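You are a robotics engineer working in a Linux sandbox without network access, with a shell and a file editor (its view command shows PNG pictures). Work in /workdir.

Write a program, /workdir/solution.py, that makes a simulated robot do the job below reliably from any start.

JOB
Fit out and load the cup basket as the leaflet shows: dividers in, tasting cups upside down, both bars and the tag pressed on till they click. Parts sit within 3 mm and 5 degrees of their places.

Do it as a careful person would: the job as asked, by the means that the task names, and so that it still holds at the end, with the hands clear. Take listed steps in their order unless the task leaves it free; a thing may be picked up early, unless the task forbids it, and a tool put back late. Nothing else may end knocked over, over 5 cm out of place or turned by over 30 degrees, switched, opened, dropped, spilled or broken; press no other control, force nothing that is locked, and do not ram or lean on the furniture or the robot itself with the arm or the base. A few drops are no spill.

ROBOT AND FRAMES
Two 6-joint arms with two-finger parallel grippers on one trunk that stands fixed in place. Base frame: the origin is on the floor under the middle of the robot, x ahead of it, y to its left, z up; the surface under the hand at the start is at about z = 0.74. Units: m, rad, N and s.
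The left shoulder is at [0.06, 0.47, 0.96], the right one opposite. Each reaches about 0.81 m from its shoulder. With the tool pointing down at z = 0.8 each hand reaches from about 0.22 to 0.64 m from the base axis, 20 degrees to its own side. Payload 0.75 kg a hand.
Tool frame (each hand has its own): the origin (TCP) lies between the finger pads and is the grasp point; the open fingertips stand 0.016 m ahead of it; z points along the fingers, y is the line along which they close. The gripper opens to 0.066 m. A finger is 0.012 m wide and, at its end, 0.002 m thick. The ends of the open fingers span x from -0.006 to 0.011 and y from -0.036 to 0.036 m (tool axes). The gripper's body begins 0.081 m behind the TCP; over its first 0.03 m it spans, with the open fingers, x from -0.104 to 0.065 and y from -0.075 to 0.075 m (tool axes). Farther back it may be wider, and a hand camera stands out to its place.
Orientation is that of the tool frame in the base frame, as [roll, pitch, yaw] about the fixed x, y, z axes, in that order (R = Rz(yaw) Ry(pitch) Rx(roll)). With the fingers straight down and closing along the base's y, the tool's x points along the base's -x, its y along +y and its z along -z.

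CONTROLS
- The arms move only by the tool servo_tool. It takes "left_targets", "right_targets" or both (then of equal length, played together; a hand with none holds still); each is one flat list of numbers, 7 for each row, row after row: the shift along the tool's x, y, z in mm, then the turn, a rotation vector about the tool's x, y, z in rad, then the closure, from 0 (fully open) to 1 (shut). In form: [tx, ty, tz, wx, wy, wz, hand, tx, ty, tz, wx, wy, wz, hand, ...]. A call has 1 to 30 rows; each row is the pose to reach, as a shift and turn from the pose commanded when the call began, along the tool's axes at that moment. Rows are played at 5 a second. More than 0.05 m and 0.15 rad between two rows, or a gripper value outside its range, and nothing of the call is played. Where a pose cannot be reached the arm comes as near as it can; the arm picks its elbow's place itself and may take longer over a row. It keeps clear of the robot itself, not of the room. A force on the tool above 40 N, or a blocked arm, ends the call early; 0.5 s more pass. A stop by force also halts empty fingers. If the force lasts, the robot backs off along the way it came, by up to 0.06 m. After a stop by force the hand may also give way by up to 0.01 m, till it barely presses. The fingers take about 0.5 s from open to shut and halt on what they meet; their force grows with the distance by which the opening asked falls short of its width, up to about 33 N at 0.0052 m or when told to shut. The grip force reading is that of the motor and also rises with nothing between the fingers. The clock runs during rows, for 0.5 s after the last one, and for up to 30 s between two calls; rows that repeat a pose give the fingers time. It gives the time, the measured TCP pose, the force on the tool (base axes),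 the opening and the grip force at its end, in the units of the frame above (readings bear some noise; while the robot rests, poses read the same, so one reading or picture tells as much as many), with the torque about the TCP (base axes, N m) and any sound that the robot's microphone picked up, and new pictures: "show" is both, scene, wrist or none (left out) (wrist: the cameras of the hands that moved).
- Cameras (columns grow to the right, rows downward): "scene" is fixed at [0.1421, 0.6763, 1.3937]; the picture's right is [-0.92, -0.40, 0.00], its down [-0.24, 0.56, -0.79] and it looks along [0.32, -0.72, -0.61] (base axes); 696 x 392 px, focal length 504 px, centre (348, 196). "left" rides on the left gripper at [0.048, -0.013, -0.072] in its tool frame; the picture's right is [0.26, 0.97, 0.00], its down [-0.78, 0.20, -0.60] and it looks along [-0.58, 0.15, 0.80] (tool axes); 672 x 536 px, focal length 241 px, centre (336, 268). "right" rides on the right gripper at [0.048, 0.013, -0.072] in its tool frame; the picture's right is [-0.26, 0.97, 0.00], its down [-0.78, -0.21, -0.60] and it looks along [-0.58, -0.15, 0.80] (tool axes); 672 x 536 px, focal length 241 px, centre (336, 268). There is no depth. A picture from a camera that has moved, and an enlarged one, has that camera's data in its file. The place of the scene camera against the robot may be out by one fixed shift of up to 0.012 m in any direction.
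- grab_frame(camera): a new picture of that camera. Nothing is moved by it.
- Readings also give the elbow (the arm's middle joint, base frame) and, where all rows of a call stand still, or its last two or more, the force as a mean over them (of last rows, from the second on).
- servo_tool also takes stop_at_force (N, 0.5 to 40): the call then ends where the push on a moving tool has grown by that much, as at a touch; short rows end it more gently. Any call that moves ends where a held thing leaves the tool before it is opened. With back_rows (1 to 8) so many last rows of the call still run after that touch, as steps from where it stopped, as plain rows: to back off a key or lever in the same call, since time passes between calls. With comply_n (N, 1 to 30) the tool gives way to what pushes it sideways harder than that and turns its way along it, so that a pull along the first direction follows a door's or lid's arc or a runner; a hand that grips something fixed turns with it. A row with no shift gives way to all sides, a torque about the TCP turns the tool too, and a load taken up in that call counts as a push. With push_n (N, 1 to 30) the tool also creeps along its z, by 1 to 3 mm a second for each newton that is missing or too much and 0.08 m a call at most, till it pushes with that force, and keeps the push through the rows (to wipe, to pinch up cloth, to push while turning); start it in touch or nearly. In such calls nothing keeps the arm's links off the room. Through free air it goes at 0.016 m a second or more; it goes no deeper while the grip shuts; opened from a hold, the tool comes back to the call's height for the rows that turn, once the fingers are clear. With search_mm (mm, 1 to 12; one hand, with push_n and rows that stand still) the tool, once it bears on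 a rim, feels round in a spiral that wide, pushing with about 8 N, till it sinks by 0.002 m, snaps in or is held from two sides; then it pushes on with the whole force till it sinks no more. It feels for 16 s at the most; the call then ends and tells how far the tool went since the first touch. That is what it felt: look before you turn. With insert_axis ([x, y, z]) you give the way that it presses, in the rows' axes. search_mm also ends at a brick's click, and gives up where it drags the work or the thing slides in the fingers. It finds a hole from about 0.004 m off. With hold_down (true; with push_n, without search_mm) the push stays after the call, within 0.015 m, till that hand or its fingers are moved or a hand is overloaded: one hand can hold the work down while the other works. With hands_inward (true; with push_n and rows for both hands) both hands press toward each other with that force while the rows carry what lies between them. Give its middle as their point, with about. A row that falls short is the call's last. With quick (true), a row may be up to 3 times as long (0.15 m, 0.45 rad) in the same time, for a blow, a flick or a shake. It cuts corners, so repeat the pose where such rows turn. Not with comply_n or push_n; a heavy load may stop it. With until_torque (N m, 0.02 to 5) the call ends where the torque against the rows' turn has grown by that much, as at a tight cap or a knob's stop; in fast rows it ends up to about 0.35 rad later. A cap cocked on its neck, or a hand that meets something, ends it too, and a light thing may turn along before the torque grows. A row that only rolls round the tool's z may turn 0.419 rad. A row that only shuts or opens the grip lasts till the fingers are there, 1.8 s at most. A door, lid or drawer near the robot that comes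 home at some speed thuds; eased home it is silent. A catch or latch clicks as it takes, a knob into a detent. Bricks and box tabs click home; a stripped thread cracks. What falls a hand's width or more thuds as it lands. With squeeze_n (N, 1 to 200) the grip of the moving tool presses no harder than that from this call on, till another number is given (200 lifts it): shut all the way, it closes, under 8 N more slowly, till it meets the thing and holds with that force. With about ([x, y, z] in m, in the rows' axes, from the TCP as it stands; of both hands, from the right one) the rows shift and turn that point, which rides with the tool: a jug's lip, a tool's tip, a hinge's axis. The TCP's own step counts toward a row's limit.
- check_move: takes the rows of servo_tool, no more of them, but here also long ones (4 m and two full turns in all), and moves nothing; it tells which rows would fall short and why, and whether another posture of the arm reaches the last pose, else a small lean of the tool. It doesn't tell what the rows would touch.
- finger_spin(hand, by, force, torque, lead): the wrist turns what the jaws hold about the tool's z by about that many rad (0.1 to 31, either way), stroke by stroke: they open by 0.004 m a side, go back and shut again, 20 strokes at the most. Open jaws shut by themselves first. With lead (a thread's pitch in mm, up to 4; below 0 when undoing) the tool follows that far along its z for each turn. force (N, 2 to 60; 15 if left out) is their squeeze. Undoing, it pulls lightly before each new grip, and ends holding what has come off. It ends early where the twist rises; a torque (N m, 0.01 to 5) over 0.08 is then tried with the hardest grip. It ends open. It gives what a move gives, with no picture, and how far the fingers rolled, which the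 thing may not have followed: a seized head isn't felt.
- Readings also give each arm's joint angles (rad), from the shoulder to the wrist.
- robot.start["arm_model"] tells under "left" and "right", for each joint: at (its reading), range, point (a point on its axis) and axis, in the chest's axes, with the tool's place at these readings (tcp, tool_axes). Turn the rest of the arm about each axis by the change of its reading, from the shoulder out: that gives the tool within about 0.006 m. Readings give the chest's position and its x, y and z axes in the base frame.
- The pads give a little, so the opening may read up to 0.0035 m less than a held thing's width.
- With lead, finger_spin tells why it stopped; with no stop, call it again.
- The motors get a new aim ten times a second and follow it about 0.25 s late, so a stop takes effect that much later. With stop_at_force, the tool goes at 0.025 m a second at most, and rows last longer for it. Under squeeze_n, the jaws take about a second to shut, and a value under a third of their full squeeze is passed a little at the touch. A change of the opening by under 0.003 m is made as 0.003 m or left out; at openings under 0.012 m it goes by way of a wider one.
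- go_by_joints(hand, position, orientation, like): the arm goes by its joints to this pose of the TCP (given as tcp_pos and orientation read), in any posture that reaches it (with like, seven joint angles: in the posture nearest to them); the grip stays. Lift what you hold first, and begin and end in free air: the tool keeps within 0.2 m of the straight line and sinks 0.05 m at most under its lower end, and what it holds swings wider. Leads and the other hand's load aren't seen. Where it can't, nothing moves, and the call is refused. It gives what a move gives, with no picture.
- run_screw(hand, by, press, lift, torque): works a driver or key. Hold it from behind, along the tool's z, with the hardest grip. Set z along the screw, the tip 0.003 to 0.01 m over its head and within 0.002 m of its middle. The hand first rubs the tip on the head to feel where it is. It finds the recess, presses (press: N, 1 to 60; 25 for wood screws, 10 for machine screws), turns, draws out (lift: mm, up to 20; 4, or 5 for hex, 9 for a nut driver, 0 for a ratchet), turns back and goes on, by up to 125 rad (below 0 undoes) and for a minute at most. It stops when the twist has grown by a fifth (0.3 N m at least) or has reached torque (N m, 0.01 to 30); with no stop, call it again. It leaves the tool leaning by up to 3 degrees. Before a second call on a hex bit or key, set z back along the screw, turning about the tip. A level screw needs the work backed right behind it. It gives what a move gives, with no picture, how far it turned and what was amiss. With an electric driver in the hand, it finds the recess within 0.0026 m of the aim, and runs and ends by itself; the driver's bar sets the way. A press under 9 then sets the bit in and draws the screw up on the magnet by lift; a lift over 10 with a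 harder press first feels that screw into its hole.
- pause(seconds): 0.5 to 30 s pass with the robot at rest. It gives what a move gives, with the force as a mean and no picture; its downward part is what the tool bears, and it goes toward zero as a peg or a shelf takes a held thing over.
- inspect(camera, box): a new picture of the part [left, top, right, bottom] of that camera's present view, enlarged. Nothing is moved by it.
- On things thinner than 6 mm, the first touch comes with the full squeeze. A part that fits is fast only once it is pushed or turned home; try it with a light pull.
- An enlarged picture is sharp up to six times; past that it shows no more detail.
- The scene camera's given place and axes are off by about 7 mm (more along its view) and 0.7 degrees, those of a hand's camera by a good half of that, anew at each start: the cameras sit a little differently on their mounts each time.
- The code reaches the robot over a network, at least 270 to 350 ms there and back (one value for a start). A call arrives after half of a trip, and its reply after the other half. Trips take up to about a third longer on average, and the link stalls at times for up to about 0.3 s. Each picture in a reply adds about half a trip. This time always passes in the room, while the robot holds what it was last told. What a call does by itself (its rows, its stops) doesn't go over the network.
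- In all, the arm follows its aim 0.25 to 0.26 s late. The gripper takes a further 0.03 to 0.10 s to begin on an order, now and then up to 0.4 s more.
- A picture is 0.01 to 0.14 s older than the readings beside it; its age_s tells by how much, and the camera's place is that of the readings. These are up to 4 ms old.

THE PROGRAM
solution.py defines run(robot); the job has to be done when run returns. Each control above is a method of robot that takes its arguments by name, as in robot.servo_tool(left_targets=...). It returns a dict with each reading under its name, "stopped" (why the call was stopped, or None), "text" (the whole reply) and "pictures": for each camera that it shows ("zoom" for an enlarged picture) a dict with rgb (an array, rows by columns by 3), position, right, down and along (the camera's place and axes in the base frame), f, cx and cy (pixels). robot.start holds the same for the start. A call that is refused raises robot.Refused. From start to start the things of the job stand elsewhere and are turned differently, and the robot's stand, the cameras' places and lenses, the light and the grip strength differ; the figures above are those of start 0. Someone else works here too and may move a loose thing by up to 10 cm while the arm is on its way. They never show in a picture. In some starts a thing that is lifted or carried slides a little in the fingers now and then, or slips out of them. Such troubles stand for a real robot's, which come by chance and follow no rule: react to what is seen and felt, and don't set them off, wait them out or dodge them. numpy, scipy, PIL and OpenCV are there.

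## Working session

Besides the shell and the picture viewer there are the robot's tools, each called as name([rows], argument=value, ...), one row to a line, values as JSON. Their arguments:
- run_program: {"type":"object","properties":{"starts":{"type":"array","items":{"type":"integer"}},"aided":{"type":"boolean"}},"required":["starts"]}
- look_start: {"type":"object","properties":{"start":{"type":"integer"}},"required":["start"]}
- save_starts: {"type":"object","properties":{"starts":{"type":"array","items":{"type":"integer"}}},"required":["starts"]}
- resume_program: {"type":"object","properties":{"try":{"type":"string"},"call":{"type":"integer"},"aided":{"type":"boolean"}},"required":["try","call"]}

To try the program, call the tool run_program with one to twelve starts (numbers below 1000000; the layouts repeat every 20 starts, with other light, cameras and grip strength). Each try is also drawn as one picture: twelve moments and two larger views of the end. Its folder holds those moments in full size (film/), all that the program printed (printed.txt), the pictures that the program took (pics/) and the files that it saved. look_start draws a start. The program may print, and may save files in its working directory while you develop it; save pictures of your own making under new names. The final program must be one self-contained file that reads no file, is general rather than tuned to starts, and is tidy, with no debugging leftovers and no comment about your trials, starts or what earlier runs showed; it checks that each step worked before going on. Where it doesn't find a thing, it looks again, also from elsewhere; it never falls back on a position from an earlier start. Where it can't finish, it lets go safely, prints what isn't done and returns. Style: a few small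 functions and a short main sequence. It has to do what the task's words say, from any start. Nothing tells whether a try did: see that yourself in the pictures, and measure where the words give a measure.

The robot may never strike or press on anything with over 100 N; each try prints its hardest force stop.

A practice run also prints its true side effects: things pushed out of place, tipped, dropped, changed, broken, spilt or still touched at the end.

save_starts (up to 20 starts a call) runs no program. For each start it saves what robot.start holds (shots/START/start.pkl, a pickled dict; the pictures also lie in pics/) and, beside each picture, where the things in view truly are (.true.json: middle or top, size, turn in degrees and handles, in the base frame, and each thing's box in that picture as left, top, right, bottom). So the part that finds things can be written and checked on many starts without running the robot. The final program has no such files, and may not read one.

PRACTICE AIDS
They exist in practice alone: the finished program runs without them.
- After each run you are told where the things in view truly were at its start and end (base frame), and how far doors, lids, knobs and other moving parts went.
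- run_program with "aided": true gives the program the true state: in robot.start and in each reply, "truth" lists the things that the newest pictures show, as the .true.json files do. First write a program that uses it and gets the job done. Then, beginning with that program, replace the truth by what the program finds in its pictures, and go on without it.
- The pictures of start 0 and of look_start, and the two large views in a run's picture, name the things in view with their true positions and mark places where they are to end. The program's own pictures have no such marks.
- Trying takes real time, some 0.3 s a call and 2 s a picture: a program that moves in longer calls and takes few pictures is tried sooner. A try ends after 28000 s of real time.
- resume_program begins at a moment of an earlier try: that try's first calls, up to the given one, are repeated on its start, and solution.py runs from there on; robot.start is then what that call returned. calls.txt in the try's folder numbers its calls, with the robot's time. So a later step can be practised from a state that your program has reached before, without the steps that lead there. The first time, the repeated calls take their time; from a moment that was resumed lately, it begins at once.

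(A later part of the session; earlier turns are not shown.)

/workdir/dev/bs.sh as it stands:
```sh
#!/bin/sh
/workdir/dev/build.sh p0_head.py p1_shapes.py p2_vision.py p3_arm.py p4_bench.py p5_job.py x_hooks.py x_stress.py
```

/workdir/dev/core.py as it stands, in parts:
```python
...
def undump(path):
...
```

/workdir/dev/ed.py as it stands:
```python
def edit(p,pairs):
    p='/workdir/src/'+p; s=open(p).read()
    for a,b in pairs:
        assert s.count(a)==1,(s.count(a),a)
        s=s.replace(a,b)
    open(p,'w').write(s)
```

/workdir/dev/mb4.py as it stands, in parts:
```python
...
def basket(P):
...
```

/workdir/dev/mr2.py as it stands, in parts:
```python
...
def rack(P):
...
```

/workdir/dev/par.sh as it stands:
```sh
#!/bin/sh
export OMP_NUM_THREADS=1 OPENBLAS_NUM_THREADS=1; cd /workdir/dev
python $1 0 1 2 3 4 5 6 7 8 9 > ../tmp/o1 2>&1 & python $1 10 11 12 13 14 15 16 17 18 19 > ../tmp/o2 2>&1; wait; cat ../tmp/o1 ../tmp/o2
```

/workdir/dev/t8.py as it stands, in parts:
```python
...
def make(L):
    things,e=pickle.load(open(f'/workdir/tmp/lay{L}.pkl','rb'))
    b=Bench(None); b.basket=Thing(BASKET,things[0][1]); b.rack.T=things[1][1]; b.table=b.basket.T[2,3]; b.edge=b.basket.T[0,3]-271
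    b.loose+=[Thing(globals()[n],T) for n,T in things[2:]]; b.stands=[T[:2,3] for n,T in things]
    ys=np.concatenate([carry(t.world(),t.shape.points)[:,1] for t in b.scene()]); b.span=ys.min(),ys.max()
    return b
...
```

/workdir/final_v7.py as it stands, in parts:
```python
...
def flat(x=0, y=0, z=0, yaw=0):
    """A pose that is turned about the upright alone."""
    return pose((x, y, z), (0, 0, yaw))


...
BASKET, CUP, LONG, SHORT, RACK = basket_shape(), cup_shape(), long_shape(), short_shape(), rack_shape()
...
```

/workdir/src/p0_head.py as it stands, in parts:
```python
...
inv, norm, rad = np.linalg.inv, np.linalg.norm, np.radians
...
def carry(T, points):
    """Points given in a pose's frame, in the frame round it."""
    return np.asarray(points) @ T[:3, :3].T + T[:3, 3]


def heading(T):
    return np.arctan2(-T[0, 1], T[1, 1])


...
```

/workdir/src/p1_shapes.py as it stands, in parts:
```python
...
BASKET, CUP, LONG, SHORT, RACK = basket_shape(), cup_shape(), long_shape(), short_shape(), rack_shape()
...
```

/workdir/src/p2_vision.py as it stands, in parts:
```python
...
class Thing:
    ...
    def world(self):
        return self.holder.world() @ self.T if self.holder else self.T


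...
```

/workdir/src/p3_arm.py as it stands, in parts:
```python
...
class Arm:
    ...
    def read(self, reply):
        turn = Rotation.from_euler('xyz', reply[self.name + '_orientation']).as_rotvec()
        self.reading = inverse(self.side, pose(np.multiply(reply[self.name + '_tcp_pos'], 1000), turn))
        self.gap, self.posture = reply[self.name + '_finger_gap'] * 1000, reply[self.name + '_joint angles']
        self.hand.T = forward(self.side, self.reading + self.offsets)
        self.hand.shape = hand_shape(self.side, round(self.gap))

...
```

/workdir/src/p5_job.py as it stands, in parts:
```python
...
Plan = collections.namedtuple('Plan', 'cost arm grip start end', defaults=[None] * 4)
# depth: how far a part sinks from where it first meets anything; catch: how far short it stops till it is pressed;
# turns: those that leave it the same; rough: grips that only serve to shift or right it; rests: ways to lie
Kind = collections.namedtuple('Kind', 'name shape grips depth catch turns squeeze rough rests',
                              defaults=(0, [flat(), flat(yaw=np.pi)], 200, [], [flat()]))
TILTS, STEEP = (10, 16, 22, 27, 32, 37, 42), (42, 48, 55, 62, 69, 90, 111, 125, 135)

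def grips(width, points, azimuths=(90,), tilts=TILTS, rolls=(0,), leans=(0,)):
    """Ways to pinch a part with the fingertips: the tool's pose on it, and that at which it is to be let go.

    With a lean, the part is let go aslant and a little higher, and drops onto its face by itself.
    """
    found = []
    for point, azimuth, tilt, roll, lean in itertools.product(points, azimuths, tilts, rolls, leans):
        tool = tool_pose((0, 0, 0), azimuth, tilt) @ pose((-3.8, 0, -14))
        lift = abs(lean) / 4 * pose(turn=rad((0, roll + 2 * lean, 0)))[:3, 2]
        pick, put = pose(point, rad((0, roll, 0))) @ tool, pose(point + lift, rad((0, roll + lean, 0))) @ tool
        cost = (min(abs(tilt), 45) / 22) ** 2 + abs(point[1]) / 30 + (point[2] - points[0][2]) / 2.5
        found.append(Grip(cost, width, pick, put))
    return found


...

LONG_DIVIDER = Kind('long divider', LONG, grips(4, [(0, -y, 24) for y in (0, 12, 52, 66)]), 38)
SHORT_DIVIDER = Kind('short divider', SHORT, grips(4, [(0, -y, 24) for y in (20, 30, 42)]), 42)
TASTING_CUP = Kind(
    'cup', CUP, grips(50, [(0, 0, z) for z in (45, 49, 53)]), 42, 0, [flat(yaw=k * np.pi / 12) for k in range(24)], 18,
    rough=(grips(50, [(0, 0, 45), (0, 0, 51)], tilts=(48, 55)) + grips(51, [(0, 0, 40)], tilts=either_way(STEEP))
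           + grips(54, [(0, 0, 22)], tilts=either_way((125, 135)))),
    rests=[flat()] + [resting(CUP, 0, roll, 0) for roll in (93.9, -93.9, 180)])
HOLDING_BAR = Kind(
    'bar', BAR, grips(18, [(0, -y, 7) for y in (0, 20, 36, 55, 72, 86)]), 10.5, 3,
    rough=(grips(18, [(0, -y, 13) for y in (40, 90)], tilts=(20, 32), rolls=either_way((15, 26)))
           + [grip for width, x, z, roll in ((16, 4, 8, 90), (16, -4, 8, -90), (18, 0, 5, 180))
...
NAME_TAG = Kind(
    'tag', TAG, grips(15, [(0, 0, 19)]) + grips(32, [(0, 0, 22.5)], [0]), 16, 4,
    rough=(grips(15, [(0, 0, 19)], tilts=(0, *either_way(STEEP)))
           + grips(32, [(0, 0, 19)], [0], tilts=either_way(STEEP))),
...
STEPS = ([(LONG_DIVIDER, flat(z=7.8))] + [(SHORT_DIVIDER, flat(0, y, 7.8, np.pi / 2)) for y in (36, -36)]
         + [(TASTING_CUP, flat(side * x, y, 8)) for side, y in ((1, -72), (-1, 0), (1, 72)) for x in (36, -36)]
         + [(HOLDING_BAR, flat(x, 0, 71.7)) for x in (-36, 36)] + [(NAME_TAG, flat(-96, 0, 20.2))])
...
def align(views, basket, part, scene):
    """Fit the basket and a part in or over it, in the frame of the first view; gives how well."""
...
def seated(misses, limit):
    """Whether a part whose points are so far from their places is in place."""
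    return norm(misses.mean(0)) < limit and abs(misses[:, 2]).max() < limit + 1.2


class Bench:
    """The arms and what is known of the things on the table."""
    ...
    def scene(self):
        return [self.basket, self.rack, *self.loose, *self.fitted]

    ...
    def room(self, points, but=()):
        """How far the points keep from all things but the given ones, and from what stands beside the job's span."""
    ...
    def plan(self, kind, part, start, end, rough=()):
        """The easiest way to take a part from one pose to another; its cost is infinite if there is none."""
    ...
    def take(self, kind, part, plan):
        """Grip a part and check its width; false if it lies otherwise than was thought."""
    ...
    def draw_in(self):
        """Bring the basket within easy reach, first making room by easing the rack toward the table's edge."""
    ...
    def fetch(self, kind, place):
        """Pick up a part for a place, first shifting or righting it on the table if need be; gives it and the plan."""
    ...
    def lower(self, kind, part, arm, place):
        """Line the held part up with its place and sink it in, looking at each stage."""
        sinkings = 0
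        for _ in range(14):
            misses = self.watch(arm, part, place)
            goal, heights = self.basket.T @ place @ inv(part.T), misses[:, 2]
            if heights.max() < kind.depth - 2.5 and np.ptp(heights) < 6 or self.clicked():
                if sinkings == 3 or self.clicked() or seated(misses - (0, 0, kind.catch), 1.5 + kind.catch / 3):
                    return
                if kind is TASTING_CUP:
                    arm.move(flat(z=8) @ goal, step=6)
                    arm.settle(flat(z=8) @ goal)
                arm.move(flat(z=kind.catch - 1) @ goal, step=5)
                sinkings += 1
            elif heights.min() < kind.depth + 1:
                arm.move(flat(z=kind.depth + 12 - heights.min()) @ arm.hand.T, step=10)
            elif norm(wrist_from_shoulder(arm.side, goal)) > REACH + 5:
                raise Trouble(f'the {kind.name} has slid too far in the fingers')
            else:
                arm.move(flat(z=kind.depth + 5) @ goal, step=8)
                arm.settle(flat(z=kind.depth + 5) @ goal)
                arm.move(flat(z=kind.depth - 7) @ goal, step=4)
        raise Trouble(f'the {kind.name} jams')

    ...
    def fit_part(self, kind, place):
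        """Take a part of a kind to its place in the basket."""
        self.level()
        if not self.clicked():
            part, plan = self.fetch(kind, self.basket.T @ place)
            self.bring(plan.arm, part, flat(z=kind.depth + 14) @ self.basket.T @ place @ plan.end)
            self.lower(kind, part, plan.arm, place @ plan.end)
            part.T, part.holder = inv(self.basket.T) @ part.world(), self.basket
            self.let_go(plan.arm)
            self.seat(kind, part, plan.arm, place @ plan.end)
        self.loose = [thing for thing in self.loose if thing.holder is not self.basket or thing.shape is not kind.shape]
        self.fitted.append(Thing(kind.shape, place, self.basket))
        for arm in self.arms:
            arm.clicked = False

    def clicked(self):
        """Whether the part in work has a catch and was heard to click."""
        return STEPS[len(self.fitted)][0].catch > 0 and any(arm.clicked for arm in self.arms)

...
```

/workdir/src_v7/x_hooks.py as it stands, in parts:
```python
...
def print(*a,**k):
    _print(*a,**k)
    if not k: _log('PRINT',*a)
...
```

```bash
cd /workdir && dev/par.sh t8.py > tmp/plan_v7.txt; cut -c1-200 tmp/plan_v7.txt
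cd dev && python - <<'E'
from ed import edit
edit('p5_job.py',[
("""# depth: how far a part sinks from where it first meets anything; catch: how far short it stops till it is pressed;
# turns: those that leave it the same; rough: grips that only serve to shift or right it; rests: ways to lie
Kind = collections.namedtuple('Kind', 'name shape grips depth catch turns squeeze rough rests',
                              defaults=(0, [flat(), flat(yaw=np.pi)], 200, [], [flat()]))
""","""# depth: how far a part sinks from where it first meets anything; short: how far above its place it is let go;
# catch: whether it clicks home; turns: those that leave it the same; rough: grips that only serve to shift or right
# it; rests: ways to lie
Kind = collections.namedtuple('Kind', 'name shape grips depth short catch turns squeeze rough rests',
                              defaults=(0, False, [flat(), flat(yaw=np.pi)], 200, [], [flat()]))
"""),
("grips(4, [(0, -y, 24) for y in (20, 30, 42)]), 42)","grips(4, [(0, 0, 30)]), 42, 18)"),
("""    'cup', CUP, grips(50, [(0, 0, z) for z in (45, 49, 53)]), 42, 0, [flat(yaw=k * np.pi / 12) for k in range(24)], 18,
""","""    'cup', CUP, grips(50, [(0, 0, z) for z in (45, 49, 53)]), 42,
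    turns=[flat(yaw=k * np.pi / 12) for k in range(24)], squeeze=18,
"""),
("10.5, 3,\n","10.5, 3, True,\n"),
("[0]), 16, 4,\n","[0]), 16, 4, True,\n"),
("seated(misses - (0, 0, kind.catch), 1.5 + kind.catch / 3)","seated(misses - (0, 0, kind.short), 2.7 if kind.short else 1.5)"),
("flat(z=kind.catch - 1)","flat(z=kind.short - 1)"),
("self.fetch(kind, self.basket.T @ place)","self.fetch(kind, flat(z=kind.short) @ self.basket.T @ place)"),
("[0].catch > 0 and","[0].catch and"),
])
E
cd .. && dev/par.sh t8.py | cut -c1-200
```

```text
0 [515.  44.] 15 lL10:1 bL16/60:3 | lL22/-14:3 sL16/-20:2 sR37/-35:5 cR37:7 cR16:3 cR32:3 cL27:3 cL16:3 cL10:2 bR32/-40:5 bL22/-38:7 tL10:1 1
1 [515.  75.] 30 lL10:1 bL10/59:3 | lL16/-12:2 sL10/-19:1 sL22/-22:3 cR42:9 cR27:5 cL32:5 cL22:3 cL10:2 cL10:2 bL32/-91:16 bL16/-36:2 bL22/-38:4 tL10:1 3
2 [514.  60.] 20 lL10:1 bL10/59:3 | lL22/-14:3 sL10/-19:1 sL22/-32:3 cR37:7 cR16:4 cL32:3 cL27:3 cL10:3 cL10:2 bR37/-41:5 bL16/-36:7 tL10:1 2
3 [515. 170.] 0 | lL10:1 sL10/-19:1 sL10/-19:1 cL37:5 cL16:1 cL10:1 cL10:1 cL10:1 cL10:1 bL42/-43:10 bL10/-35:2 tL10:0 1
4 [517.  18.] 0 | lL16/-66:4 sL22/-22:2 sR27/-33:4 cR32:6 cR10:2 cR27:3 cL32:5 cL27:5 cL10:2 bR22/-38:4 bL10:0 bL42/-43:7 tL10:1 2
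5 [511.  21.] 0 | lL16/-66:3 sL16/-20:2 sR27/-33:3 cR32:6 cR10:2 cR27:3 cL32:4 cL16:4 cL10:2 bR22/-38:4 bL16/-86:9 tL10:1 2
6 [532.  34.] 22 lL10:1 bL16/60:3 | lL16/-66:4 sL22/-22:2 sR37/-35:5 cR37:8 cR16:4 cL27:3 cL32:5 cL27:5 cL10:2 bR10/-85:9 bL10:1 bL42/-43:7 tL10:1 2
7 [514. -30.] 0 | lR16/-66:3 sL32/-34:4 sR16/-20:2 cR27:5 cR10:1 cR16:2 cL42:8 cL32:6 cL16:3 bR16/-36:2 bL10:0 bL42/-43:10 tR27:3 2
8 [518.  30.] 30 lR10:0 bL16/60:3 | lL16/-66:4 sL10/-29:2 sR27/-33:5 cR32:6 cR10:3 cR27:3 cL27:4 cL16:5 cL10:2 bR32/-40:4 bL10:0 bL37/-41:6 tL10:1 3
9 [514.  66.] 0 | lL16/-12:2 sL10/-19:1 sL16/-30:4 cR42:8 cR22:4 cR37:4 cL22:3 cL10:3 cL10:1 bR16/-86:8 bL16/-36:7 tL0:1 tL10:0 2
10 [550.  26.] 45 lL10:1 bL32/64:5 | lL22/-68:7 sL27/-23:3 sR37/-35:5 cR42:8 cR16:4 cR32:4 cL37:6 cL32:6 cL10:3 bR16/-86:9 bL10:0 bL42/-43:10 tL16:2 3
11 [514.  45.] 25 lR10:1 bL16/60:3 | lL22/-14:3 sL16/-20:2 sL27/-33:4 cR37:7 cR16:3 cR32:4 cL27:3 cL16:4 cL10:2 bR16/-72:8 bL10/-85:9 tL10:1 2
12 [511.  18.] 0 | lL16/-66:4 sL16/-30:2 sR27/-33:3 cR32:6 cR10:2 cR27:3 cL32:4 cL16:4 cL10:2 bR27/-39:4 bL32/-40:7 tL10:1 2
13 [514.  52.] 15 lL10:1 bL10/59:3 | lL22/-14:3 sL10/-19:1 sL27/-33:4 cR37:7 cR16:3 cR32:4 cL27:3 cL16:3 cL10:2 bR32/-40:5 bL22/-38:6 tL10:1 2
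14 [522.  23.] 0 | lL16/-66:4 sL22/-22:2 sR27/-23:4 cR32:7 cR10:3 cR27:3 cL32:5 cL27:5 cL10:2 bR27/-39:4 bL10:1 bL42/-43:7 tL10:1 3
15 [533.  54.] 35 lL10:1 bL22/62:4 | lL16/-66:4 sL10/-29:2 sL32/-34:4 cR42:8 cR42:8 cR37:4 cL27:4 cL16:4 cL10:2 bR32/-40:6 bL22/-88:9 tL10:1 2
16 [511. 120.] 0 | lL10:1 sL10/-19:1 sL10/-19:1 cR42:12 cL32:4 cL10:1 cL16:2 cL10:2 cL10:1 bR42/-43:10 bL25/-41:8 bL16/-36:3 tL0:1 tL10:1 1
17 [514.  46.] 10 lL10:1 bL16/60:3 | lL22/-14:3 sL10/-19:2 sL27/-33:4 cR37:7 cR16:3 cL32:3 cL27:4 cL16:4 cL10:2 bR32/-40:5 bL27/-39:5 tL0:1 tL10:0 2
18 [514.  59.] 40 lL10:1 bL10/59:3 | lL22/-14:3 sL10/-19:1 sL27/-23:3 cR37:7 cR16:4 cL27:2 cL27:3 cL10:3 cL10:2 bR37/-41:5 bL10:1 bL32/-40:5 tL10:1 2
19 [519.  22.] 0 | lL16/-66:4 sL22/-22:2 sR32/-24:4 cR32:6 cR10:2 cR27:3 cL32:5 cL22:5 cL10:2 bR27/-39:4 bL10:1 bL37/-41:7 tL10:1 2
0 [515.  44.] 15 lL10:1 bL16/60:3 | lL22/-14:3 sL16:5 sL27:11 cR37:7 cR16:3 cR32:3 cL27:3 cL16:3 cL10:2 bR27/-58:5 bL16/-86:6 tL10:1 2
1 [515.  75.] 30 lL10:1 bL10/59:3 | lL16/-12:2 sL10:4 sL22:7 cR42:9 cR27:5 cL32:5 cL22:3 cL10:2 cL10:2 bL32/-91:16 bL16/-36:2 bL22/-57:4 tL10:1 3
2 [514.  60.] 20 lL10:1 bL10/59:3 | lL22/-14:3 sL16:4 sL27:8 cR37:7 cR16:4 cL32:3 cL27:3 cL10:3 cL10:2 bR27/-75:5 bL10/-85:6 tL10:1 2
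3 [515. 170.] 0 | lL10:1 sL10:4 sL10:4 cL37:5 cL16:1 cL10:1 cL10:1 cL10:1 cL10:1 bL32/-90:8 bL16:1 tL10:0 1
4 [517.  18.] 0 | lL16/-66:4 sL22:6 sR27:9 cR32:6 cR10:2 cR27:3 cL32:5 cL27:5 cL10:2 bR16/-72:4 bL10:0 bL27/-89:6 tL16:1 2
5 [511.  21.] 0 | lL16/-66:3 sL22:6 sR27:9 cR32:6 cR10:2 cR27:3 cL32:4 cL16:4 cL10:2 bR22/-57:4 bL16/-86:7 tL10:1 2
6 [532.  34.] 22 lL10:1 bL16/60:3 | lL16/-66:4 sL22:8 no short divider within reach is found 1
7 [514. -30.] 0 | lR16/-66:3 sL27:10 sR22:5 cR27:5 cR10:1 cR16:2 cL42:8 cL32:6 cL16:3 bR22:2 bL10:1 bR37/-91:8 tR27:2 2
8 [518.  30.] 30 lR10:0 bL16/60:3 | lL16/-66:4 sL22:5 sR27:11 cR32:6 cR10:3 cR27:3 cL27:4 cL16:5 cL10:2 bR32/-40:4 bL10:1 bL27/-89:6 tL10:1 3
9 [514.  66.] 0 | lL16/-12:2 sL10:4 sL22:8 cR42:8 cR22:4 cR37:4 cL22:3 cL10:3 cL10:1 bR16/-86:7 bL16/-72:5 tL10:3 2
10 [550.  26.] 45 lL10:1 bL32/64:5 | lL22/-68:7 sL27:9 no short divider within reach is found 2
11 [514.  45.] 25 lR10:1 bL16/60:3 | lL22/-14:3 sL16:5 sL27:10 cR37:7 cR16:3 cR32:4 cL27:3 cL16:4 cL10:2 bR16/-72:6 bL10/-85:8 tL10:1 2
12 [511.  18.] 0 | lL16/-66:4 sL22:6 sR27:8 cR32:6 cR10:2 cR27:3 cL32:4 cL16:4 cL10:2 bR27/-39:4 bL27/-89:6 tL10:1 2
13 [514.  52.] 15 lL10:1 bL10/59:3 | lL22/-14:3 sL16:4 sL27:9 cR37:7 cR16:3 cR32:4 cL27:3 cL16:3 cL10:2 bR22/-88:5 bL16/-86:5 tL10:1 2
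14 [522.  23.] 0 | lL16/-66:4 sL22:6 sR27:10 cR32:7 cR10:3 cR27:3 cL32:5 cL27:5 cL10:2 bR27/-39:4 bL10:1 bL32/-90:6 tL10:1 3
15 [533.  54.] 35 lL10:1 bL22/62:4 | lL16/-66:4 sL22:7 sL27:11 cR42:8 cR42:8 cR37:4 cL27:4 cL16:4 cL10:2 bR27/-89:5 bL22/-88:7 tL10:1 2
16 [511. 120.] 0 | lL10:1 sL10:4 sL16:5 cR42:12 cL32:4 cL10:1 cL16:2 cL10:2 cL10:1 bR37/-91:8 bL25/-41:8 bL27:3 tL10:3 2
17 [514.  46.] 10 lL10:1 bL16/60:3 | lL22/-14:3 sL16:5 sL27:10 cR37:7 cR16:3 cL32:3 cL27:4 cL16:4 cL10:2 bR27/-58:5 bL22/-88:5 tL10:3 2
18 [514.  59.] 40 lL10:1 bL10/59:3 | lL22/-14:3 sL16:4 sL27:8 cR37:7 cR16:4 cL27:2 cL27:3 cL10:3 cL10:2 bR27/-75:5 bL10:1 bL32/-40:5 tL10:1 2
19 [519.  22.] 0 | lL16/-66:4 sL22:6 sR27:10 cR32:6 cR10:2 cR27:3 cL32:5 cL22:5 cL10:2 bR27/-39:4 bL10:1 bL27/-89:6 tL10:1 3
```

```bash
cd /workdir && cat > tmp/slides2.py <<'E'
import glob,re,numpy as np,collections
np.set_printoptions(suppress=True,linewidth=200,precision=1)
out=collections.defaultdict(list)
for f in sorted(glob.glob('runs/0[23][0-9]_*/trace.txt')):
    b=int(f[5:8])
    if b not in(27,28,29,35,36): continue
    L=open(f).read().split('\n'); take=None; first=False
    for i,l in enumerate(L):
        m=re.match(r'\[(\d+)\] take (.*?) \[.* g (-?\d+) ',l)
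        if m: take=(m.group(2),int(m.group(3))); first=True
        m=re.match(r'\[(\d+)\] align (\d+) \d+ \[.*?\] \[(.*?)\]',l)
        if m and take and 'held' in L[i+1]:
            v=np.array(m.group(3).split(),float)
            if first: out[take[0]].append((v[2],f[5:16],v,take[1]))
            first=False
for k,o in out.items():
    z=np.array([a[0] for a in o]); print(k,len(z),'z pct',np.percentile(z,[0,2,10,50,90,98,100]))
    if k in('cup','tag','long divider','short divider'):
        for a in sorted(o,key=lambda a:a[0])[:7]: print('   ',a[1],a[2],a[3])
E
python tmp/slides2.py
```

```text
long divider 42 z pct [-6.6 -3.1 -0.4  0.8  2.3  2.6  2.9]
    035_start66 [ 0.1 20.1 -6.6 -4.9 -0.   0.1] -66
    029_start61 [-0.1 -1.3 -2.3  0.7 -0.   0.1] 0
    035_start75 [-0.1 -0.9 -0.9 -0.4  0.   0.1] -66
    029_start56 [ 0.2 -1.5 -0.8 -0.2 -0.   0.2] 1
    028_start48 [ 0.6  1.  -0.4  0.1  0.1 -0.2] -52
    029_start52 [ 0.   0.4 -0.3 -0.1  0.  -0.1] -12
    035_start65 [-0.1 -0.7 -0.2 -0.2  0.   0.2] -66
short divider 84 z pct [-2.1 -1.8 -0.7  0.8  1.8  2.5  2.9]
    036_start83 [-0.  -3.1 -2.1 -4.  -0.   0. ] -19
    036_start85 [-0.3 -0.9 -1.9 -0.4  0.   0. ] -33
    029_start62 [ 0.1 -2.5 -1.7 -2.6  0.  -0. ] -19
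    035_start69 [ 0.1 -1.7 -1.7 -3.3 -0.   0.2] -19
    029_start59 [ 0.5 -1.3 -0.9  0.  -0.  -0.5] -22
    035_start65 [ 0.4  0.3 -0.9 -0.4 -0.  -0.8] -33
    028_start46 [ 0.1  0.9 -0.8 -0.1  0.1 -0.1] -23
cup 248 z pct [-4.  -2.2 -1.1  0.1  1.2  2.5  3.6]
    035_start69 [ 0.8 -0.4 -4.  -1.  -1.  -0. ] 1
    036_start78 [ 0.6  0.2 -3.7 -0.5 -0.3 -0. ] 0
    036_start86 [-0.5  0.2 -3.1 -0.1  0.4  0. ] -7
    036_start81 [ 0.2 -0.2 -2.5  0.7  0.1  0. ] -7
    036_start86 [-0.2  0.6 -2.5  0.2  0.1  0. ] -4
    029_start62 [-0.2 -1.6 -2.2  0.2 -0.2 -0. ] -5
    029_start57 [-0.1 -0.3 -2.   0.6  0.5  0. ] 1
bar 83 z pct [-8.1 -6.8 -3.3 -0.7  0.9  1.6  5.9]
tag 34 z pct [-2.3 -1.8 -1.2  0.1  1.5  2.2  2.5]
    029_start53 [-0.1  0.  -2.3 -0.  -0.9  0.3] 0
    029_start57 [-0.6 -0.2 -1.5 -0.  -1.1  0.3] 0
    036_start80 [ 1.6  0.2 -1.5 -0.   0.7 -0.2] 0
    035_start66 [-0.5 -0.2 -1.2 -0.  -0.5  0.1] 0
    035_start65 [-0.7 -0.2 -1.1  0.  -0.5 -0. ] 0
    036_start85 [-1.5 -0.1 -0.9  0.  -0.9  0.6] 0
    029_start52 [-0.1 -0.  -0.7  0.  -0.2  0.1] 0
```

```bash
cd /workdir && cp src_v7/p5_job.py src/p5_job.py && cd dev && python - <<'E'
from ed import edit
edit('p5_job.py',[
("""# turns: those that leave it the same; rough: grips that only serve to shift or right it; rests: ways to lie
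Kind = collections.namedtuple('Kind', 'name shape grips depth catch turns squeeze rough rests',
                              defaults=(0, [flat(), flat(yaw=np.pi)], 200, [], [flat()]))
""","""# turns: those that leave it the same; rough: grips that only serve to shift or right it; rests: ways to lie;
# glide: how far it is left to slide home by itself, where the fingers have no room to follow
Kind = collections.namedtuple('Kind', 'name shape grips depth catch turns squeeze rough rests glide',
                              defaults=(0, [flat(), flat(yaw=np.pi)], 200, [], [flat()], 0))
"""),
("grips(4, [(0, -y, 24) for y in (20, 30, 42)]), 42)","grips(4, [(0, 0, 31)]), 42, glide=16)"),
("""        sinkings = 0
""","""        sinkings, short = 0, kind.catch + kind.glide
"""),
("seated(misses - (0, 0, kind.catch), 1.5 + kind.catch / 3)","seated(misses - (0, 0, short), 1.5 + min(short, 6) / 3)"),
("flat(z=kind.catch - 1)","flat(z=short - 1)"),
("self.fetch(kind, self.basket.T @ place)","self.fetch(kind, flat(z=1.4 * kind.glide) @ self.basket.T @ place)"),
])
E
cd .. && dev/par.sh t8.py | cut -c1-100
```

```text
0 [515.  44.] 15 lL10:1 bL16/60:3 | lL22/-14:3 sL22:1 sR42:6 cR37:7 cR16:3 cR32:3 cL27:3 cL16:3 cL10
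1 [515.  75.] 30 lL10:1 bL10/59:3 | lL16/-12:2 sL10:1 sL22:4 cR42:9 cR27:5 cL32:5 cL22:3 cL10:2 cL10
2 [514.  60.] 20 lL10:1 bL10/59:3 | lL22/-14:3 sL16:1 sL27:4 cR37:7 cR16:4 cL32:3 cL27:3 cL10:3 cL10
3 [515. 170.] 0 | lL10:1 sL10:1 sL10:1 cL37:5 cL16:1 cL10:1 cL10:1 cL10:1 cL10:1 bL42/-43:10 bL10/-3
4 [517.  18.] 0 | lL16/-66:4 sL27:2 sR37:4 cR32:6 cR10:2 cR27:3 cL32:5 cL27:5 cL10:2 bR22/-38:4 bL10
5 [511.  21.] 0 | lL16/-66:3 sL22:2 sR37:4 cR32:6 cR10:2 cR27:3 cL32:4 cL16:4 cL10:2 bR22/-38:4 bL16
6 [532.  34.] 22 lL10:1 bL16/60:3 | lL16/-66:4 sL27:4 sR42:6 cR37:8 cR16:4 cL27:3 cL32:5 cL27:5 cL10
7 [514. -30.] 0 | lR16/-66:3 sL37:5 sR22:2 cR27:5 cR10:1 cR16:2 cL42:8 cL32:6 cL16:3 bR16/-36:2 bL10
8 [518.  30.] 30 lR10:0 bL16/60:3 | lL16/-66:4 sL22:2 sL42:6 cR32:6 cR10:3 cR27:3 cL27:4 cL16:5 cL10
9 [514.  66.] 0 | lL16/-12:2 sL16:1 sL22:5 cR42:8 cR22:4 cR37:4 cL22:3 cL10:3 cL10:1 bR16/-86:8 bL16
10 [550.  26.] 45 lL10:1 bL32/64:5 | lL22/-68:7 sL32:4 sR42:6 cR42:8 cR16:4 cR32:4 cL37:6 cL32:6 cL1
11 [514.  45.] 25 lR10:1 bL16/60:3 | lL22/-14:3 sL16:1 sL37:4 cR37:7 cR16:3 cR32:4 cL27:3 cL16:4 cL1
12 [511.  18.] 0 | lL16/-66:4 sL27:2 sR32:4 cR32:6 cR10:2 cR27:3 cL32:4 cL16:4 cL10:2 bR27/-39:4 bL3
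13 [514.  52.] 15 lL10:1 bL10/59:3 | lL22/-14:3 sL16:1 sL37:4 cR37:7 cR16:3 cR32:4 cL27:3 cL16:3 cL1
14 [522.  23.] 0 | lL16/-66:4 sL27:2 sR27:6 cR32:7 cR10:3 cR27:3 cL32:5 cL27:5 cL10:2 bR27/-39:4 bL1
15 [533.  54.] 35 lL10:1 bL22/62:4 | lL16/-66:4 sL22:3 sL42:5 cR42:8 cR42:8 cR37:4 cL27:4 cL16:4 cL1
16 [511. 120.] 0 | lL10:1 sL10:1 sL16:1 cR42:12 cL32:4 cL10:1 cL16:2 cL10:2 cL10:1 bR42/-43:10 bL25/
17 [514.  46.] 10 lL10:1 bL16/60:3 | lL22/-14:3 sL16:1 sL37:4 cR37:7 cR16:3 cL32:3 cL27:4 cL16:4 cL1
18 [514.  59.] 40 lL10:1 bL10/59:3 | lL22/-14:3 sL16:1 sL32:4 cR37:7 cR16:4 cL27:2 cL27:3 cL10:3 cL1
19 [519.  22.] 0 | lL16/-66:4 sL27:2 sR37:4 cR32:6 cR10:2 cR27:3 cL32:5 cL22:5 cL10:2 bR27/-39:4 bL1
```

```bash
cd /workdir/dev && python - <<'E'
from ed import edit
edit('p5_job.py',[
("part.T, part.holder = inv(self.basket.T) @ part.world(), self.basket\n","part.T, part.holder = flat(z=-kind.glide) @ inv(self.basket.T) @ part.world(), self.basket\n"),
])
E
cd .. && cat > src/x_div2.py <<'E'

# ---- dividers only
_f3=Bench.fit_part
class _End(Exception): pass
def _f4(self,kind,place):
    if len(self.fitted)==3: raise _End
    return _f3(self,kind,place)
Bench.fit_part=_f4
def persist(step,bench,tries):
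    for _ in range(min(tries,4)):
        try: return step(bench)
        except _End: return
        except (Trouble,ValueError) as t: print('Trouble:',t)
E
dev/build.sh p0_head.py p1_shapes.py p2_vision.py p3_arm.py p4_bench.py p5_job.py x_hooks.py x_div2.py
```

```text
(no output)
```

run_program(starts=[143,89,72,10])

```text
start 143: the program ran to its end; ended at 344 s after 141 calls; force stops 0; side effects: none; picture: runs/052_start143/film.png
truly, at the start (base frame, m): 
truly, at the end (base frame, m): 
Not done: cup, cup, cup, cup, cup, cup, bar, bar, tag
cpu 49

start 89: the program ran to its end; ended at 294 s after 120 calls; force stops 0; side effects: none; picture: runs/052_start89/film.png
truly, at the start (base frame, m): 
truly, at the end (base frame, m): 
Not done: cup, cup, cup, cup, cup, cup, bar, bar, tag
cpu 46

start 72: the program ran to its end; ended at 312 s after 125 calls; force stops 0; side effects: none; picture: runs/052_start72/film.png
truly, at the start (base frame, m): 
truly, at the end (base frame, m): 
Not done: cup, cup, cup, cup, cup, cup, bar, bar, tag
cpu 45

start 10: the program ran to its end; ended at 415 s after 165 calls; force stops 0; side effects: none; picture: runs/052_start10/film.png
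truly, at the start (base frame, m): 
truly, at the end (base frame, m): 
Not done: cup, cup, cup, cup, cup, cup, bar, bar, tag
cpu 66
```

```bash
cd /workdir && cp final_v7.py solution.py; for s in 143 89 72 10; do echo == $s; awk '/STEP 1/{p=1} p' runs/052_start$s/trace.txt | grep -v refind | awk '/align/{a=$3" "$4; p=$0; sub(/.*\] \[/,"[",p); next} /miss/{print $0, a, p; next} {print}' | cut -c1-170; done
```

```text
== 143
[75] STEP 1 cpu 35
[82] take short divider [341.4 219.5] left up [0. 0. 1.] tilt 10 g 1 w 4 cost 0.6 gap 2.7
[87]   miss [-0.2  1.1 55.2  0.2  0.   0.2] held SHORT 80 80 [-0.1 -0.4  0.3 -0.1 -0.   0.2]
[91]   miss [-1.5  0.8 35.2  0.1  0.2 -0.1] held SHORT 76 76 [ 0.   0.4  0.4  0.1 -0.   0. ]
[94]   miss [-1.   0.3 13.6 -0.   0.1 -0. ] held SHORT 78 78 [-0.  -0.6 -0.2 -0.1  0.   0.1]
[99]   miss [-0.2  0.3 -2.9 -0.  -0.1 -0. ] FREE SHORT 70 71 [ 0.   0.7 -0.6  0.2 -0.   0. ]
[108] press_home 11.0 clicks False
[110]   miss [-0.   0.   0.1 -0.  -0.1 -0. ] FREE SHORT 72 66 [0.3 0.2 3.1 0.  0.  0. ]
[110] STEP 2 cpu 42
[117] take short divider [273.6 218.9] left up [0. 0. 1.] tilt 10 g 1 w 4 cost 0.6 gap 2.7
[122]   miss [-0.   1.6 53.2  0.  -0.5  0.1] held SHORT 76 76 [-0.1 -1.3 -3.5  0.2  0.   0.2]
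[129]   miss [ 0.1 -0.3 38.2 -0.2 -0.3  0.1] held SHORT 76 85 [-0.  -0.2 -0.   0.  -0.   0. ]
[132]   miss [-0.8  0.6 15.8  0.2  0.2  0.2] held SHORT 75 78 [-0.1 -0.   0.  -0.   0.   0.3]
[137]   miss [-1.  -0.   0.6  0.2  0.   0.2] FREE SHORT 72 77 [ 0.7 -0.3  0.8  0.2 -0.   0. ]
[141] PRINT Not done: cup, cup, cup, cup, cup, cup, bar, bar, tag
[141] PRINT cpu 49
== 89
[64] STEP 1 cpu 33
[71] take short divider [354.5 116.5] left up [0. 0. 1.] tilt 16 g -0 w 4 cost 0.9 gap 2.9
[76]   miss [-1.1  0.7 54.8  0.2  0.3 -0.2] held SHORT 67 67 [ 0.3 -0.6 -0.6 -0.3  0.  -0.1]
[81]   miss [-0.7  0.1 34.2  0.2  0.3  0.1] held SHORT 65 66 [-0.  -0.1  0.   0.  -0.   0. ]
[84]   miss [-0.4 -0.5 14.8  0.   0.2  0.1] held SHORT 71 71 [-0.1 -0.5 -0.  -0.1  0.  -0. ]
[89]   miss [-0.1 -0.6  0.4  0.  -0.2 -0.1] FREE SHORT 66 64 [ 0.1  0.2  1.7  0.4 -0.  -0.2]
[89] STEP 2 cpu 40
[96] take short divider [286.7 105.2] left up [0. 0. 1.] tilt 22 g -2 w 4 cost 4.4 gap 2.9
[101]   miss [ 2.8  0.8 56.8  0.4  0.3  0.3] held SHORT 75 75 [ 0.3  2.2  0.8 -0.2  0.  -0.1]
[108]   miss [-1.2  0.8 35.   0.  -0.   0. ] held SHORT 73 72 [ 0.   0.  -0.   0.1  0.  -0.1]
[111]   miss [-1.   0.3 15.6  0.2  0.3  0. ] held SHORT 73 71 [-0.1 -0.1 -0.2 -0.   0.  -0.1]
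[116]   miss [-0.6 -0.5  0.6  0.2 -0.1  0.1] FREE SHORT 66 63 [ 0.8  0.4  1.   0.3 -0.   0.1]
[120] PRINT Not done: cup, cup, cup, cup, cup, cup, bar, bar, tag
[120] PRINT cpu 46
== 72
[64] STEP 1 cpu 31
[73] take short divider [376.2  26.1] left up [0. 0. 1.] tilt 27 g -3 w 4 cost 2.1 gap 2.7
[78]   miss [-0.9  0.6 54.4  0.   0.5 -0.1] held SHORT 69 69 [ 0.1 -0.3 -1.1 -0.5  0.  -0.1]
[86]   miss [-1.   0.5 34.8 -0.1  0.2  0.2] held SHORT 73 72 [ 0.  -0.1  0.  -0.1 -0.   0. ]
[89]   miss [-1.  -0.7 14.3 -0.2  0.3  0.1] held SHORT 68 69 [-0.1 -0.2  0.  -0.2 -0.   0.1]
[94]   miss [-1.7 -0.3 -0.9 -0.2  1.8  0.1] FREE SHORT 58 59 [-0.4 -0.7  0.8 -1.5  0.   0. ]
[94] STEP 2 cpu 38
[101] take short divider [308.8  23.7] right up [0. 0. 1.] tilt 37 g -5 w 4 cost 3.8 gap 2.7
[106]   miss [-4.2  0.1 55.4  0.1  0.5  0.1] held SHORT 68 60 [-0.2 -2.  -0.4 -0.5 -0.   0.3]
[113]   miss [-0.8 -0.1 34.1  0.   0.   0.1] held SHORT 68 63 [ 0.  -0.  -0.2 -0.1 -0.   0.2]
[116]   miss [-1.3  0.6 14.8  0.1  0.3 -0.1] held SHORT 68 68 [ 0.2 -0.5  0.1 -0.3  0.  -0.4]
[121]   miss [ 0.1  0.4  0.4  0.1 -0.1  0. ] FREE SHORT 65 73 [0.2 1.3 1.7 0.4 0.  0.1]
[125] PRINT Not done: cup, cup, cup, cup, cup, cup, bar, bar, tag
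[125] PRINT cpu 45
== 10
[108] STEP 1 cpu 53
[115] take short divider [435.5  51.6] left up [0. 0. 1.] tilt 32 g -4 w 4 cost 3.5 gap 2.9
[120]   miss [-0.3  1.1 55.2  0.2 -0.1 -0.1] held SHORT 79 78 [ 0.   0.5  2.1  0.2  0.  -0.2]
[124]   miss [-0.6  0.4 33.9  0.1  0.1  0.1] held SHORT 77 75 [ 0.  -0.   0.1  0.   0.  -0. ]
[127]   miss [-1.1 -0.3 15.1 -0.1  0.1  0.1] held SHORT 70 68 [-0.1 -0.2 -0.1 -0.2 -0.   0.2]
[132]   miss [-0.5 -0.4  0.4 -0.1 -0.1  0.1] FREE SHORT 73 74 [ 0.1  0.6  1.3  0.2 -0.  -0. ]
[132] STEP 2 cpu 59
[140] take short divider [367.4  52.3] right up [0. 0. 1.] tilt 42 g -7 w 4 cost 8.8 gap 2.9
[145]   miss [-1.9 -0.2 52.1 -0.3  0.7 -0.2] held SHORT 73 72 [-0.3 -0.2 -1.7 -0.4 -0.   0.2]
[153]   miss [-1.1 -0.1 32.1 -0.   0.3  0.2] held SHORT 70 70 [ 0.  -0.  -0.1 -0.1 -0.   0.1]
[156]   miss [ 0.1  0.1 12.5 -0.1 -0.2 -0.1] held SHORT 72 70 [ 0.1 -0.1  0.1 -0.   0.  -0.2]
[161]   miss [-0.3  0.1  0.6 -0.1 -0.1  0.1] FREE SHORT 67 69 [-0.  -0.4  4.  -0.1  0.   0.2]
[165] PRINT Not done: cup, cup, cup, cup, cup, cup, bar, bar, tag
[165] PRINT cpu 66
```

```bash
cd /workdir && cat > tmp/slipsheet.py <<'E'
import glob,os,cv2,numpy as np
tiles=[]
for r in ['037_start89','037_start92','037_start95','043_start109','043_start111','044_start112','044_start122','045_start126','045_start132','046_start138']:
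    d='runs/'+r
    fs=[f for f in sorted(glob.glob(d+'/pics/*.png'),key=lambda f:int(os.path.basename(f).split('_')[0])) if '/000_' not in f]
    k=''.join(os.path.basename(f).split('_')[1][0] for f in fs)
    S=[i for i in range(len(k)) if k[i:i+6]=='lllrrr']
    tr=[l.strip() for l in open(d+'/printed.txt') if l.startswith('Trouble')]
    # surveys that follow a trouble are the last ones
    S=S[-len(tr):] if r!='037_start89' else S[1:3]
    for i,t in zip(S,tr):
        if ('left the tool' in t or 'not seen' in t) and k[i-1]=='z':
            im=cv2.resize(cv2.imread(fs[i-1]),(224,178)); cv2.putText(im,r[9:]+(' slip' if 'left the' in t else ' unseen'),(3,14),0,.5,(0,0,255),1); tiles.append(im)
    print(r,len(S),len(tr))
while len(tiles)%5: tiles.append(tiles[0]*0)
cv2.imwrite('tmp/s.png',np.vstack([np.hstack(tiles[i:i+5]) for i in range(0,len(tiles),5)]))
E
python tmp/slipsheet.py
```

```text
037_start89 2 12
037_start92 12 12
037_start95 12 12
043_start109 2 2
043_start111 1 1
044_start112 2 2
044_start122 2 2
045_start126 1 1
045_start132 3 3
046_start138 1 1
```

View /workdir/tmp/s.png

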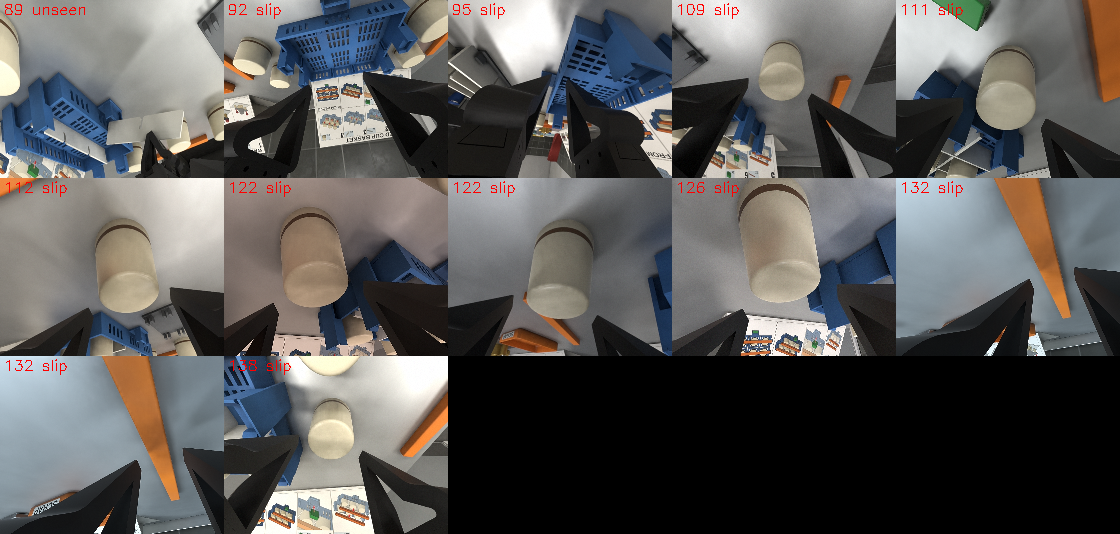

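```bash
cd /workdir/dev && python - <<'E'
from ed import edit
edit('p5_job.py',[
("part.T, part.holder = flat(z=-kind.glide) @ inv(self.basket.T) @ part.world(), self.basket\n","part.T, part.holder = place @ plan.end if kind.glide else inv(self.basket.T) @ part.world(), self.basket\n"),
("grips(4, [(0, -y, 24) for y in (0, 12, 52, 66)])","grips(4, [(0, 0, 24)])"),
])
E
cd .. && dev/par.sh t8.py | cut -c1-80
```

```text
0 [515.  44.] 15 lL10:1 bL16/60:3 | lL27:3 sL22:1 sR42:6 cR37:7 cR16:3 cR32:3 cL
1 [515.  75.] 30 lL10:1 bL10/59:3 | lL22:2 sL10:1 sL22:4 cR42:9 cR27:5 cL32:5 cL
2 [514.  60.] 20 lL10:1 bL10/59:3 | lL22:3 sL16:1 sL27:4 cR37:7 cR16:4 cL32:3 cL
3 [515. 170.] 0 | lL10:1 sL10:1 sL10:1 cL37:5 cL16:1 cL10:1 cL10:1 cL10:1 cL10:1
4 [517.  18.] 0 | lL27:5 sL27:2 sR37:4 cR32:6 cR10:2 cR27:3 cL32:5 cL27:5 cL10:2
5 [511.  21.] 0 | lL27:4 sL22:2 sR37:4 cR32:6 cR10:2 cR27:3 cL32:4 cL16:4 cL10:2
6 [532.  34.] 22 lL10:1 bL16/60:3 | lL27:6 sL27:4 sR42:6 cR37:8 cR16:4 cL27:3 cL
7 [514. -30.] 0 | lR27:4 sL37:5 sR22:2 cR27:5 cR10:1 cR16:2 cL42:8 cL32:6 cL16:3
8 [518.  30.] 30 lR10:0 bL16/60:3 | lL27:4 sL22:2 sL42:6 cR32:6 cR10:3 cR27:3 cL
9 [514.  66.] 0 | lL22:2 sL16:1 sL22:5 cR42:8 cR22:4 cR37:4 cL22:3 cL10:3 cL10:1
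10 [550.  26.] 45 lL10:1 bL32/64:5 | lL32:10 sL32:4 sR42:6 cR42:8 cR16:4 cR32:4 
11 [514.  45.] 25 lR10:1 bL16/60:3 | lL27:3 sL16:1 sL37:4 cR37:7 cR16:3 cR32:4 c
12 [511.  18.] 0 | lL27:5 sL27:2 sR32:4 cR32:6 cR10:2 cR27:3 cL32:4 cL16:4 cL10:
13 [514.  52.] 15 lL10:1 bL10/59:3 | lL27:3 sL16:1 sL37:4 cR37:7 cR16:3 cR32:4 c
14 [522.  23.] 0 | lL27:6 sL27:2 sR27:6 cR32:7 cR10:3 cR27:3 cL32:5 cL27:5 cL10:
15 [533.  54.] 35 lL10:1 bL22/62:4 | lL27:4 sL22:3 sL42:5 cR42:8 cR42:8 cR37:4 c
16 [511. 120.] 0 | lL10:1 sL10:1 sL16:1 cR42:12 cL32:4 cL10:1 cL16:2 cL10:2 cL10
17 [514.  46.] 10 lL10:1 bL16/60:3 | lL27:3 sL16:1 sL37:4 cR37:7 cR16:3 cL32:3 c
18 [514.  59.] 40 lL10:1 bL10/59:3 | lL22:3 sL16:1 sL32:4 cR37:7 cR16:4 cL27:2 c
19 [519.  22.] 0 | lL27:5 sL27:2 sR37:4 cR32:6 cR10:2 cR27:3 cL32:5 cL22:5 cL10:
```

```bash
cd /workdir/dev && cat > t9.py <<'E'
from t8 import *
rng=np.random.default_rng(1)
C=SHORT_DIVIDER; F=C._replace(grips=grips(4,[(0,-y,31) for y in (0,42)]))
for L in map(int,sys.argv[1:]):
    b=make(L)
    if b.basket.T[0,3]>535: b.draw_in()
    b.fit_part(*STEPS[0]); R=b.rack.T; n=bad=badF=0; B=b.basket.T
    for _ in range(60):
        a,r=rng.uniform(0,6.28),rng.uniform(30,100); b.rack.T=flat(r*np.cos(a),r*np.sin(a))@R; b.basket.T=flat(*rng.normal(size=2)*5)@B
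        th=[t for t in b.scene() if b.rack in(t,t.holder)]
        if b.rack.T[0,3]<b.edge+30 or b.room(np.vstack([carry(t.world(),t.shape.points) for t in th]),th)<5: continue
        n+=1
        ok=lambda K:all(any(b.plan(K,p,p.world(),flat(z=22)@b.basket.T@pl).arm for p in th if p.shape is SHORT) for _,pl in STEPS[1:3])
        bad+=not ok(C); badF+=not ok(F)
    print(L,n,bad,badF,flush=True)
E
cd .. && dev/par.sh t9.py | tr '\n' '|'
```

```text
0 8 0 0|1 8 0 0|2 11 0 0|3 29 0 0|4 27 0 0|5 32 0 0|6 14 0 0|7 30 0 0|8 15 0 0|9 28 0 0|10 1 0 0|11 11 0 0|12 13 0 0|13 7 0 0|14 26 0 0|15 4 0 0|16 33 0 0|17 9 0 0|18 13 0 0|19 30 0 0|
```

```bash
cd /workdir/dev && python - <<'E'
from ed import edit
edit('p5_job.py',[
("grips(4, [(0, 0, 24)])","grips(4, [(0, -y, 24) for y in (0, 66)])"),
("abs(point[1]) / 30 +","abs(point[1]) / min(30, 4 * width) +"),
])
E
sed -n 30,60p core.py; cat > t10.py <<'E'
from core import *
import re
for s in sys.argv[1:]:
    d=f'/workdir/runs/052_start{s}'
    for l in open(d+'/trace.txt'):
        m=re.match(r'\[(\d+)\]   miss \[(.*)\] (\w+) SHORT',l)
        if m and float(m.group(2).split()[2])<20:
            views,(basket,part,scene),k=undump(f'{d}/v{int(m.group(1)):03d}_align.pkl')
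            T=inv(basket.T)@part.world(); place=flat(0,36*np.sign(T[1,3]),7.8,np.round(heading(T)/np.pi*2)*np.pi/2)
            part.T,part.holder=place,basket
            r=align(views,basket,part,scene)
            print(s,m.group(1),m.group(3),m.group(2).split()[2],'->',round(r,2),(part.T-place)[:3,3])
E
python t10.py 143 89 72 10; cd ..; dev/par.sh t8.py | cut -c1-70 | awk '{printf "%s | ", $0} END{print ""}' | sed 's/\[[^]]*\]//g; s/c[RL][0-9:]*//g'
```

```text
        def find_class(s,m,n):
            if n=='Namespace': return lambda: Thing(None,None)
            return super().find_class(m,n)
        def persistent_load(s,p):
            if p[0]=='S': return globals()[p[1]] if isinstance(p[1],str) else hand_shape(*p[1])
            _,src,cam,cast,clear=p
            v=View(load(picof(d,src)),cam,cast); v.clear=np.unpackbits(clear)[:v.clear.size].reshape(v.clear.shape); v.src=src; return v
    return U(open(path,'rb')).load()

def picof(d,call):
    calls=[l.split() for l in open(d+'/calls.txt')]
    n=[int(c[0]) for c in calls if c[3] in('grab_frame','inspect')].index(call)
    return [f for f in sorted(glob.glob(d+'/pics/*.png'),key=lambda f:int(os.path.basename(f).split('_')[0])) if '/000_' not in f][n]
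def ov2(v,things,scene):
    im=(255*((v.image**2-.01).clip(0,1))**.8).astype(np.uint8)
    for t,c in zip(things[::-1],((255,0,0),(255,255,0),(0,255,0))):
        i,o=visible_edges(v,t,scene); p=np.floor(v.pixels(carry(v.relative(t),t.shape.points[i]))+.5).astype(int); im[p[:,1],p[:,0]]=c
    return im
D=np.array([1,1,1,57.3,57.3,57.3])
SUP=[]; _fit=fit
def fit(*a,**k): SUP.append(_fit(*a,**k)); return SUP[-1]
def unck(path):
    class U(pickle.Unpickler):
        def find_class(s,m,n): return (lambda:Thing(None,None)) if n=='Namespace' else super().find_class(m,n)
        def persistent_load(s,p): return None if p[0]=='R' else np.zeros(p[1],np.uint8) if p[0]=='Z' else globals()[p[1]] if isinstance(p[1],str) else hand_shape(*p[1])
    b,arms=U(open(path,'rb')).load(); B=Bench.__new__(Bench); B.__dict__.update(b); B.arms=[Arm.__new__(Arm) for _ in arms]
    for a,x in zip(B.arms,arms): a.__dict__.update(x)
    return B
143 94 held 13.6 -> 0.79 [-0.99  0.24 13.7 ]
143 99 FREE -2.9 -> 0.77 [-0.47 -0.12  0.38]
143 110 FREE 0.1 -> 0.75 [-0.06  0.03  0.13]
143 132 held 15.8 -> 0.74 [-0.79  0.45 15.78]
143 137 FREE 0.6 -> 0.73 [-0.98 -0.06  0.48]
89 84 held 14.8 -> 0.72 [-0.39 -0.58 14.79]
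89 89 FREE 0.4 -> 0.67 [-0.13 -0.59  0.44]
89 111 held 15.6 -> 0.72 [-1.04  0.16 15.56]
89 116 FREE 0.6 -> 0.65 [-0.58 -0.48  0.52]
72 89 held 14.3 -> 0.69 [-1.11 -0.79 14.45]
72 94 FREE -0.9 -> 0.69 [-0.76 -0.39  0.42]
72 116 held 14.8 -> 0.67 [-1.35  0.7  14.81]
72 121 FREE 0.4 -> 0.65 [0.04 0.36 0.46]
10 127 held 15.1 -> 0.7 [-1.14 -0.33 15.14]
10 132 FREE 0.4 -> 0.75 [-0.47 -0.35  0.44]
10 156 held 12.5 -> 0.73 [ 0.1   0.12 12.44]
10 161 FREE 0.6 -> 0.67 [-0.3   0.13  0.54]
0  15 lL10:1 bL16/60:5 | lL27:3 sL22:1 sR42:6   | 1  30 lL10:1 bL10/59:5 | lL22:2 sL10:1 sL22:4   | 2  20 lL10:1 bL10/59:4 | lL22:3 sL16:1 sL27:4   | 3  0 | lL10:1 sL10:1 sL10:1      | 4  0 | lL27:5 sL27:2 sR37:4      | 5  0 | lL27:4 sL22:2 sR37:4      | 6  22 lL10:1 bL16/60:5 | lL27:6 sL27:4 sR42:6   | 7  0 | lR27:4 sL37:5 sR22:2      | 8  30 lR10:0 bL16/60:5 | lL27:4 sL22:2 sL42:6   | 9  0 | lL22:2 sL16:1 sL22:5      | 10  45 lL10:1 bL32/64:7 | lL22/-68:8 sL32:4 sR42:6  c | 11  25 lR10:1 bL16/60:5 | lL27:3 sL16:1 sL37:4   | 12  0 | lL27:5 sL27:2 sR32:4      | 13  15 lL10:1 bL10/59:4 | lL27:3 sL16:1 sL37:4   | 14  0 | lL27:6 sL27:2 sR27:6      | 15  35 lL10:1 bL22/62:5 | lL27:4 sL22:3 sL42:5   | 16  0 | lL10:1 sL10:1 sL16:1     c | 17  10 lL10:1 bL16/60:5 | lL27:3 sL16:1 sL37:4   | 18  40 lL10:1 bL10/59:4 | lL22:3 sL16:1 sL32:4   | 19  0 | lL27:5 sL27:2 sR37:4      | 
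```

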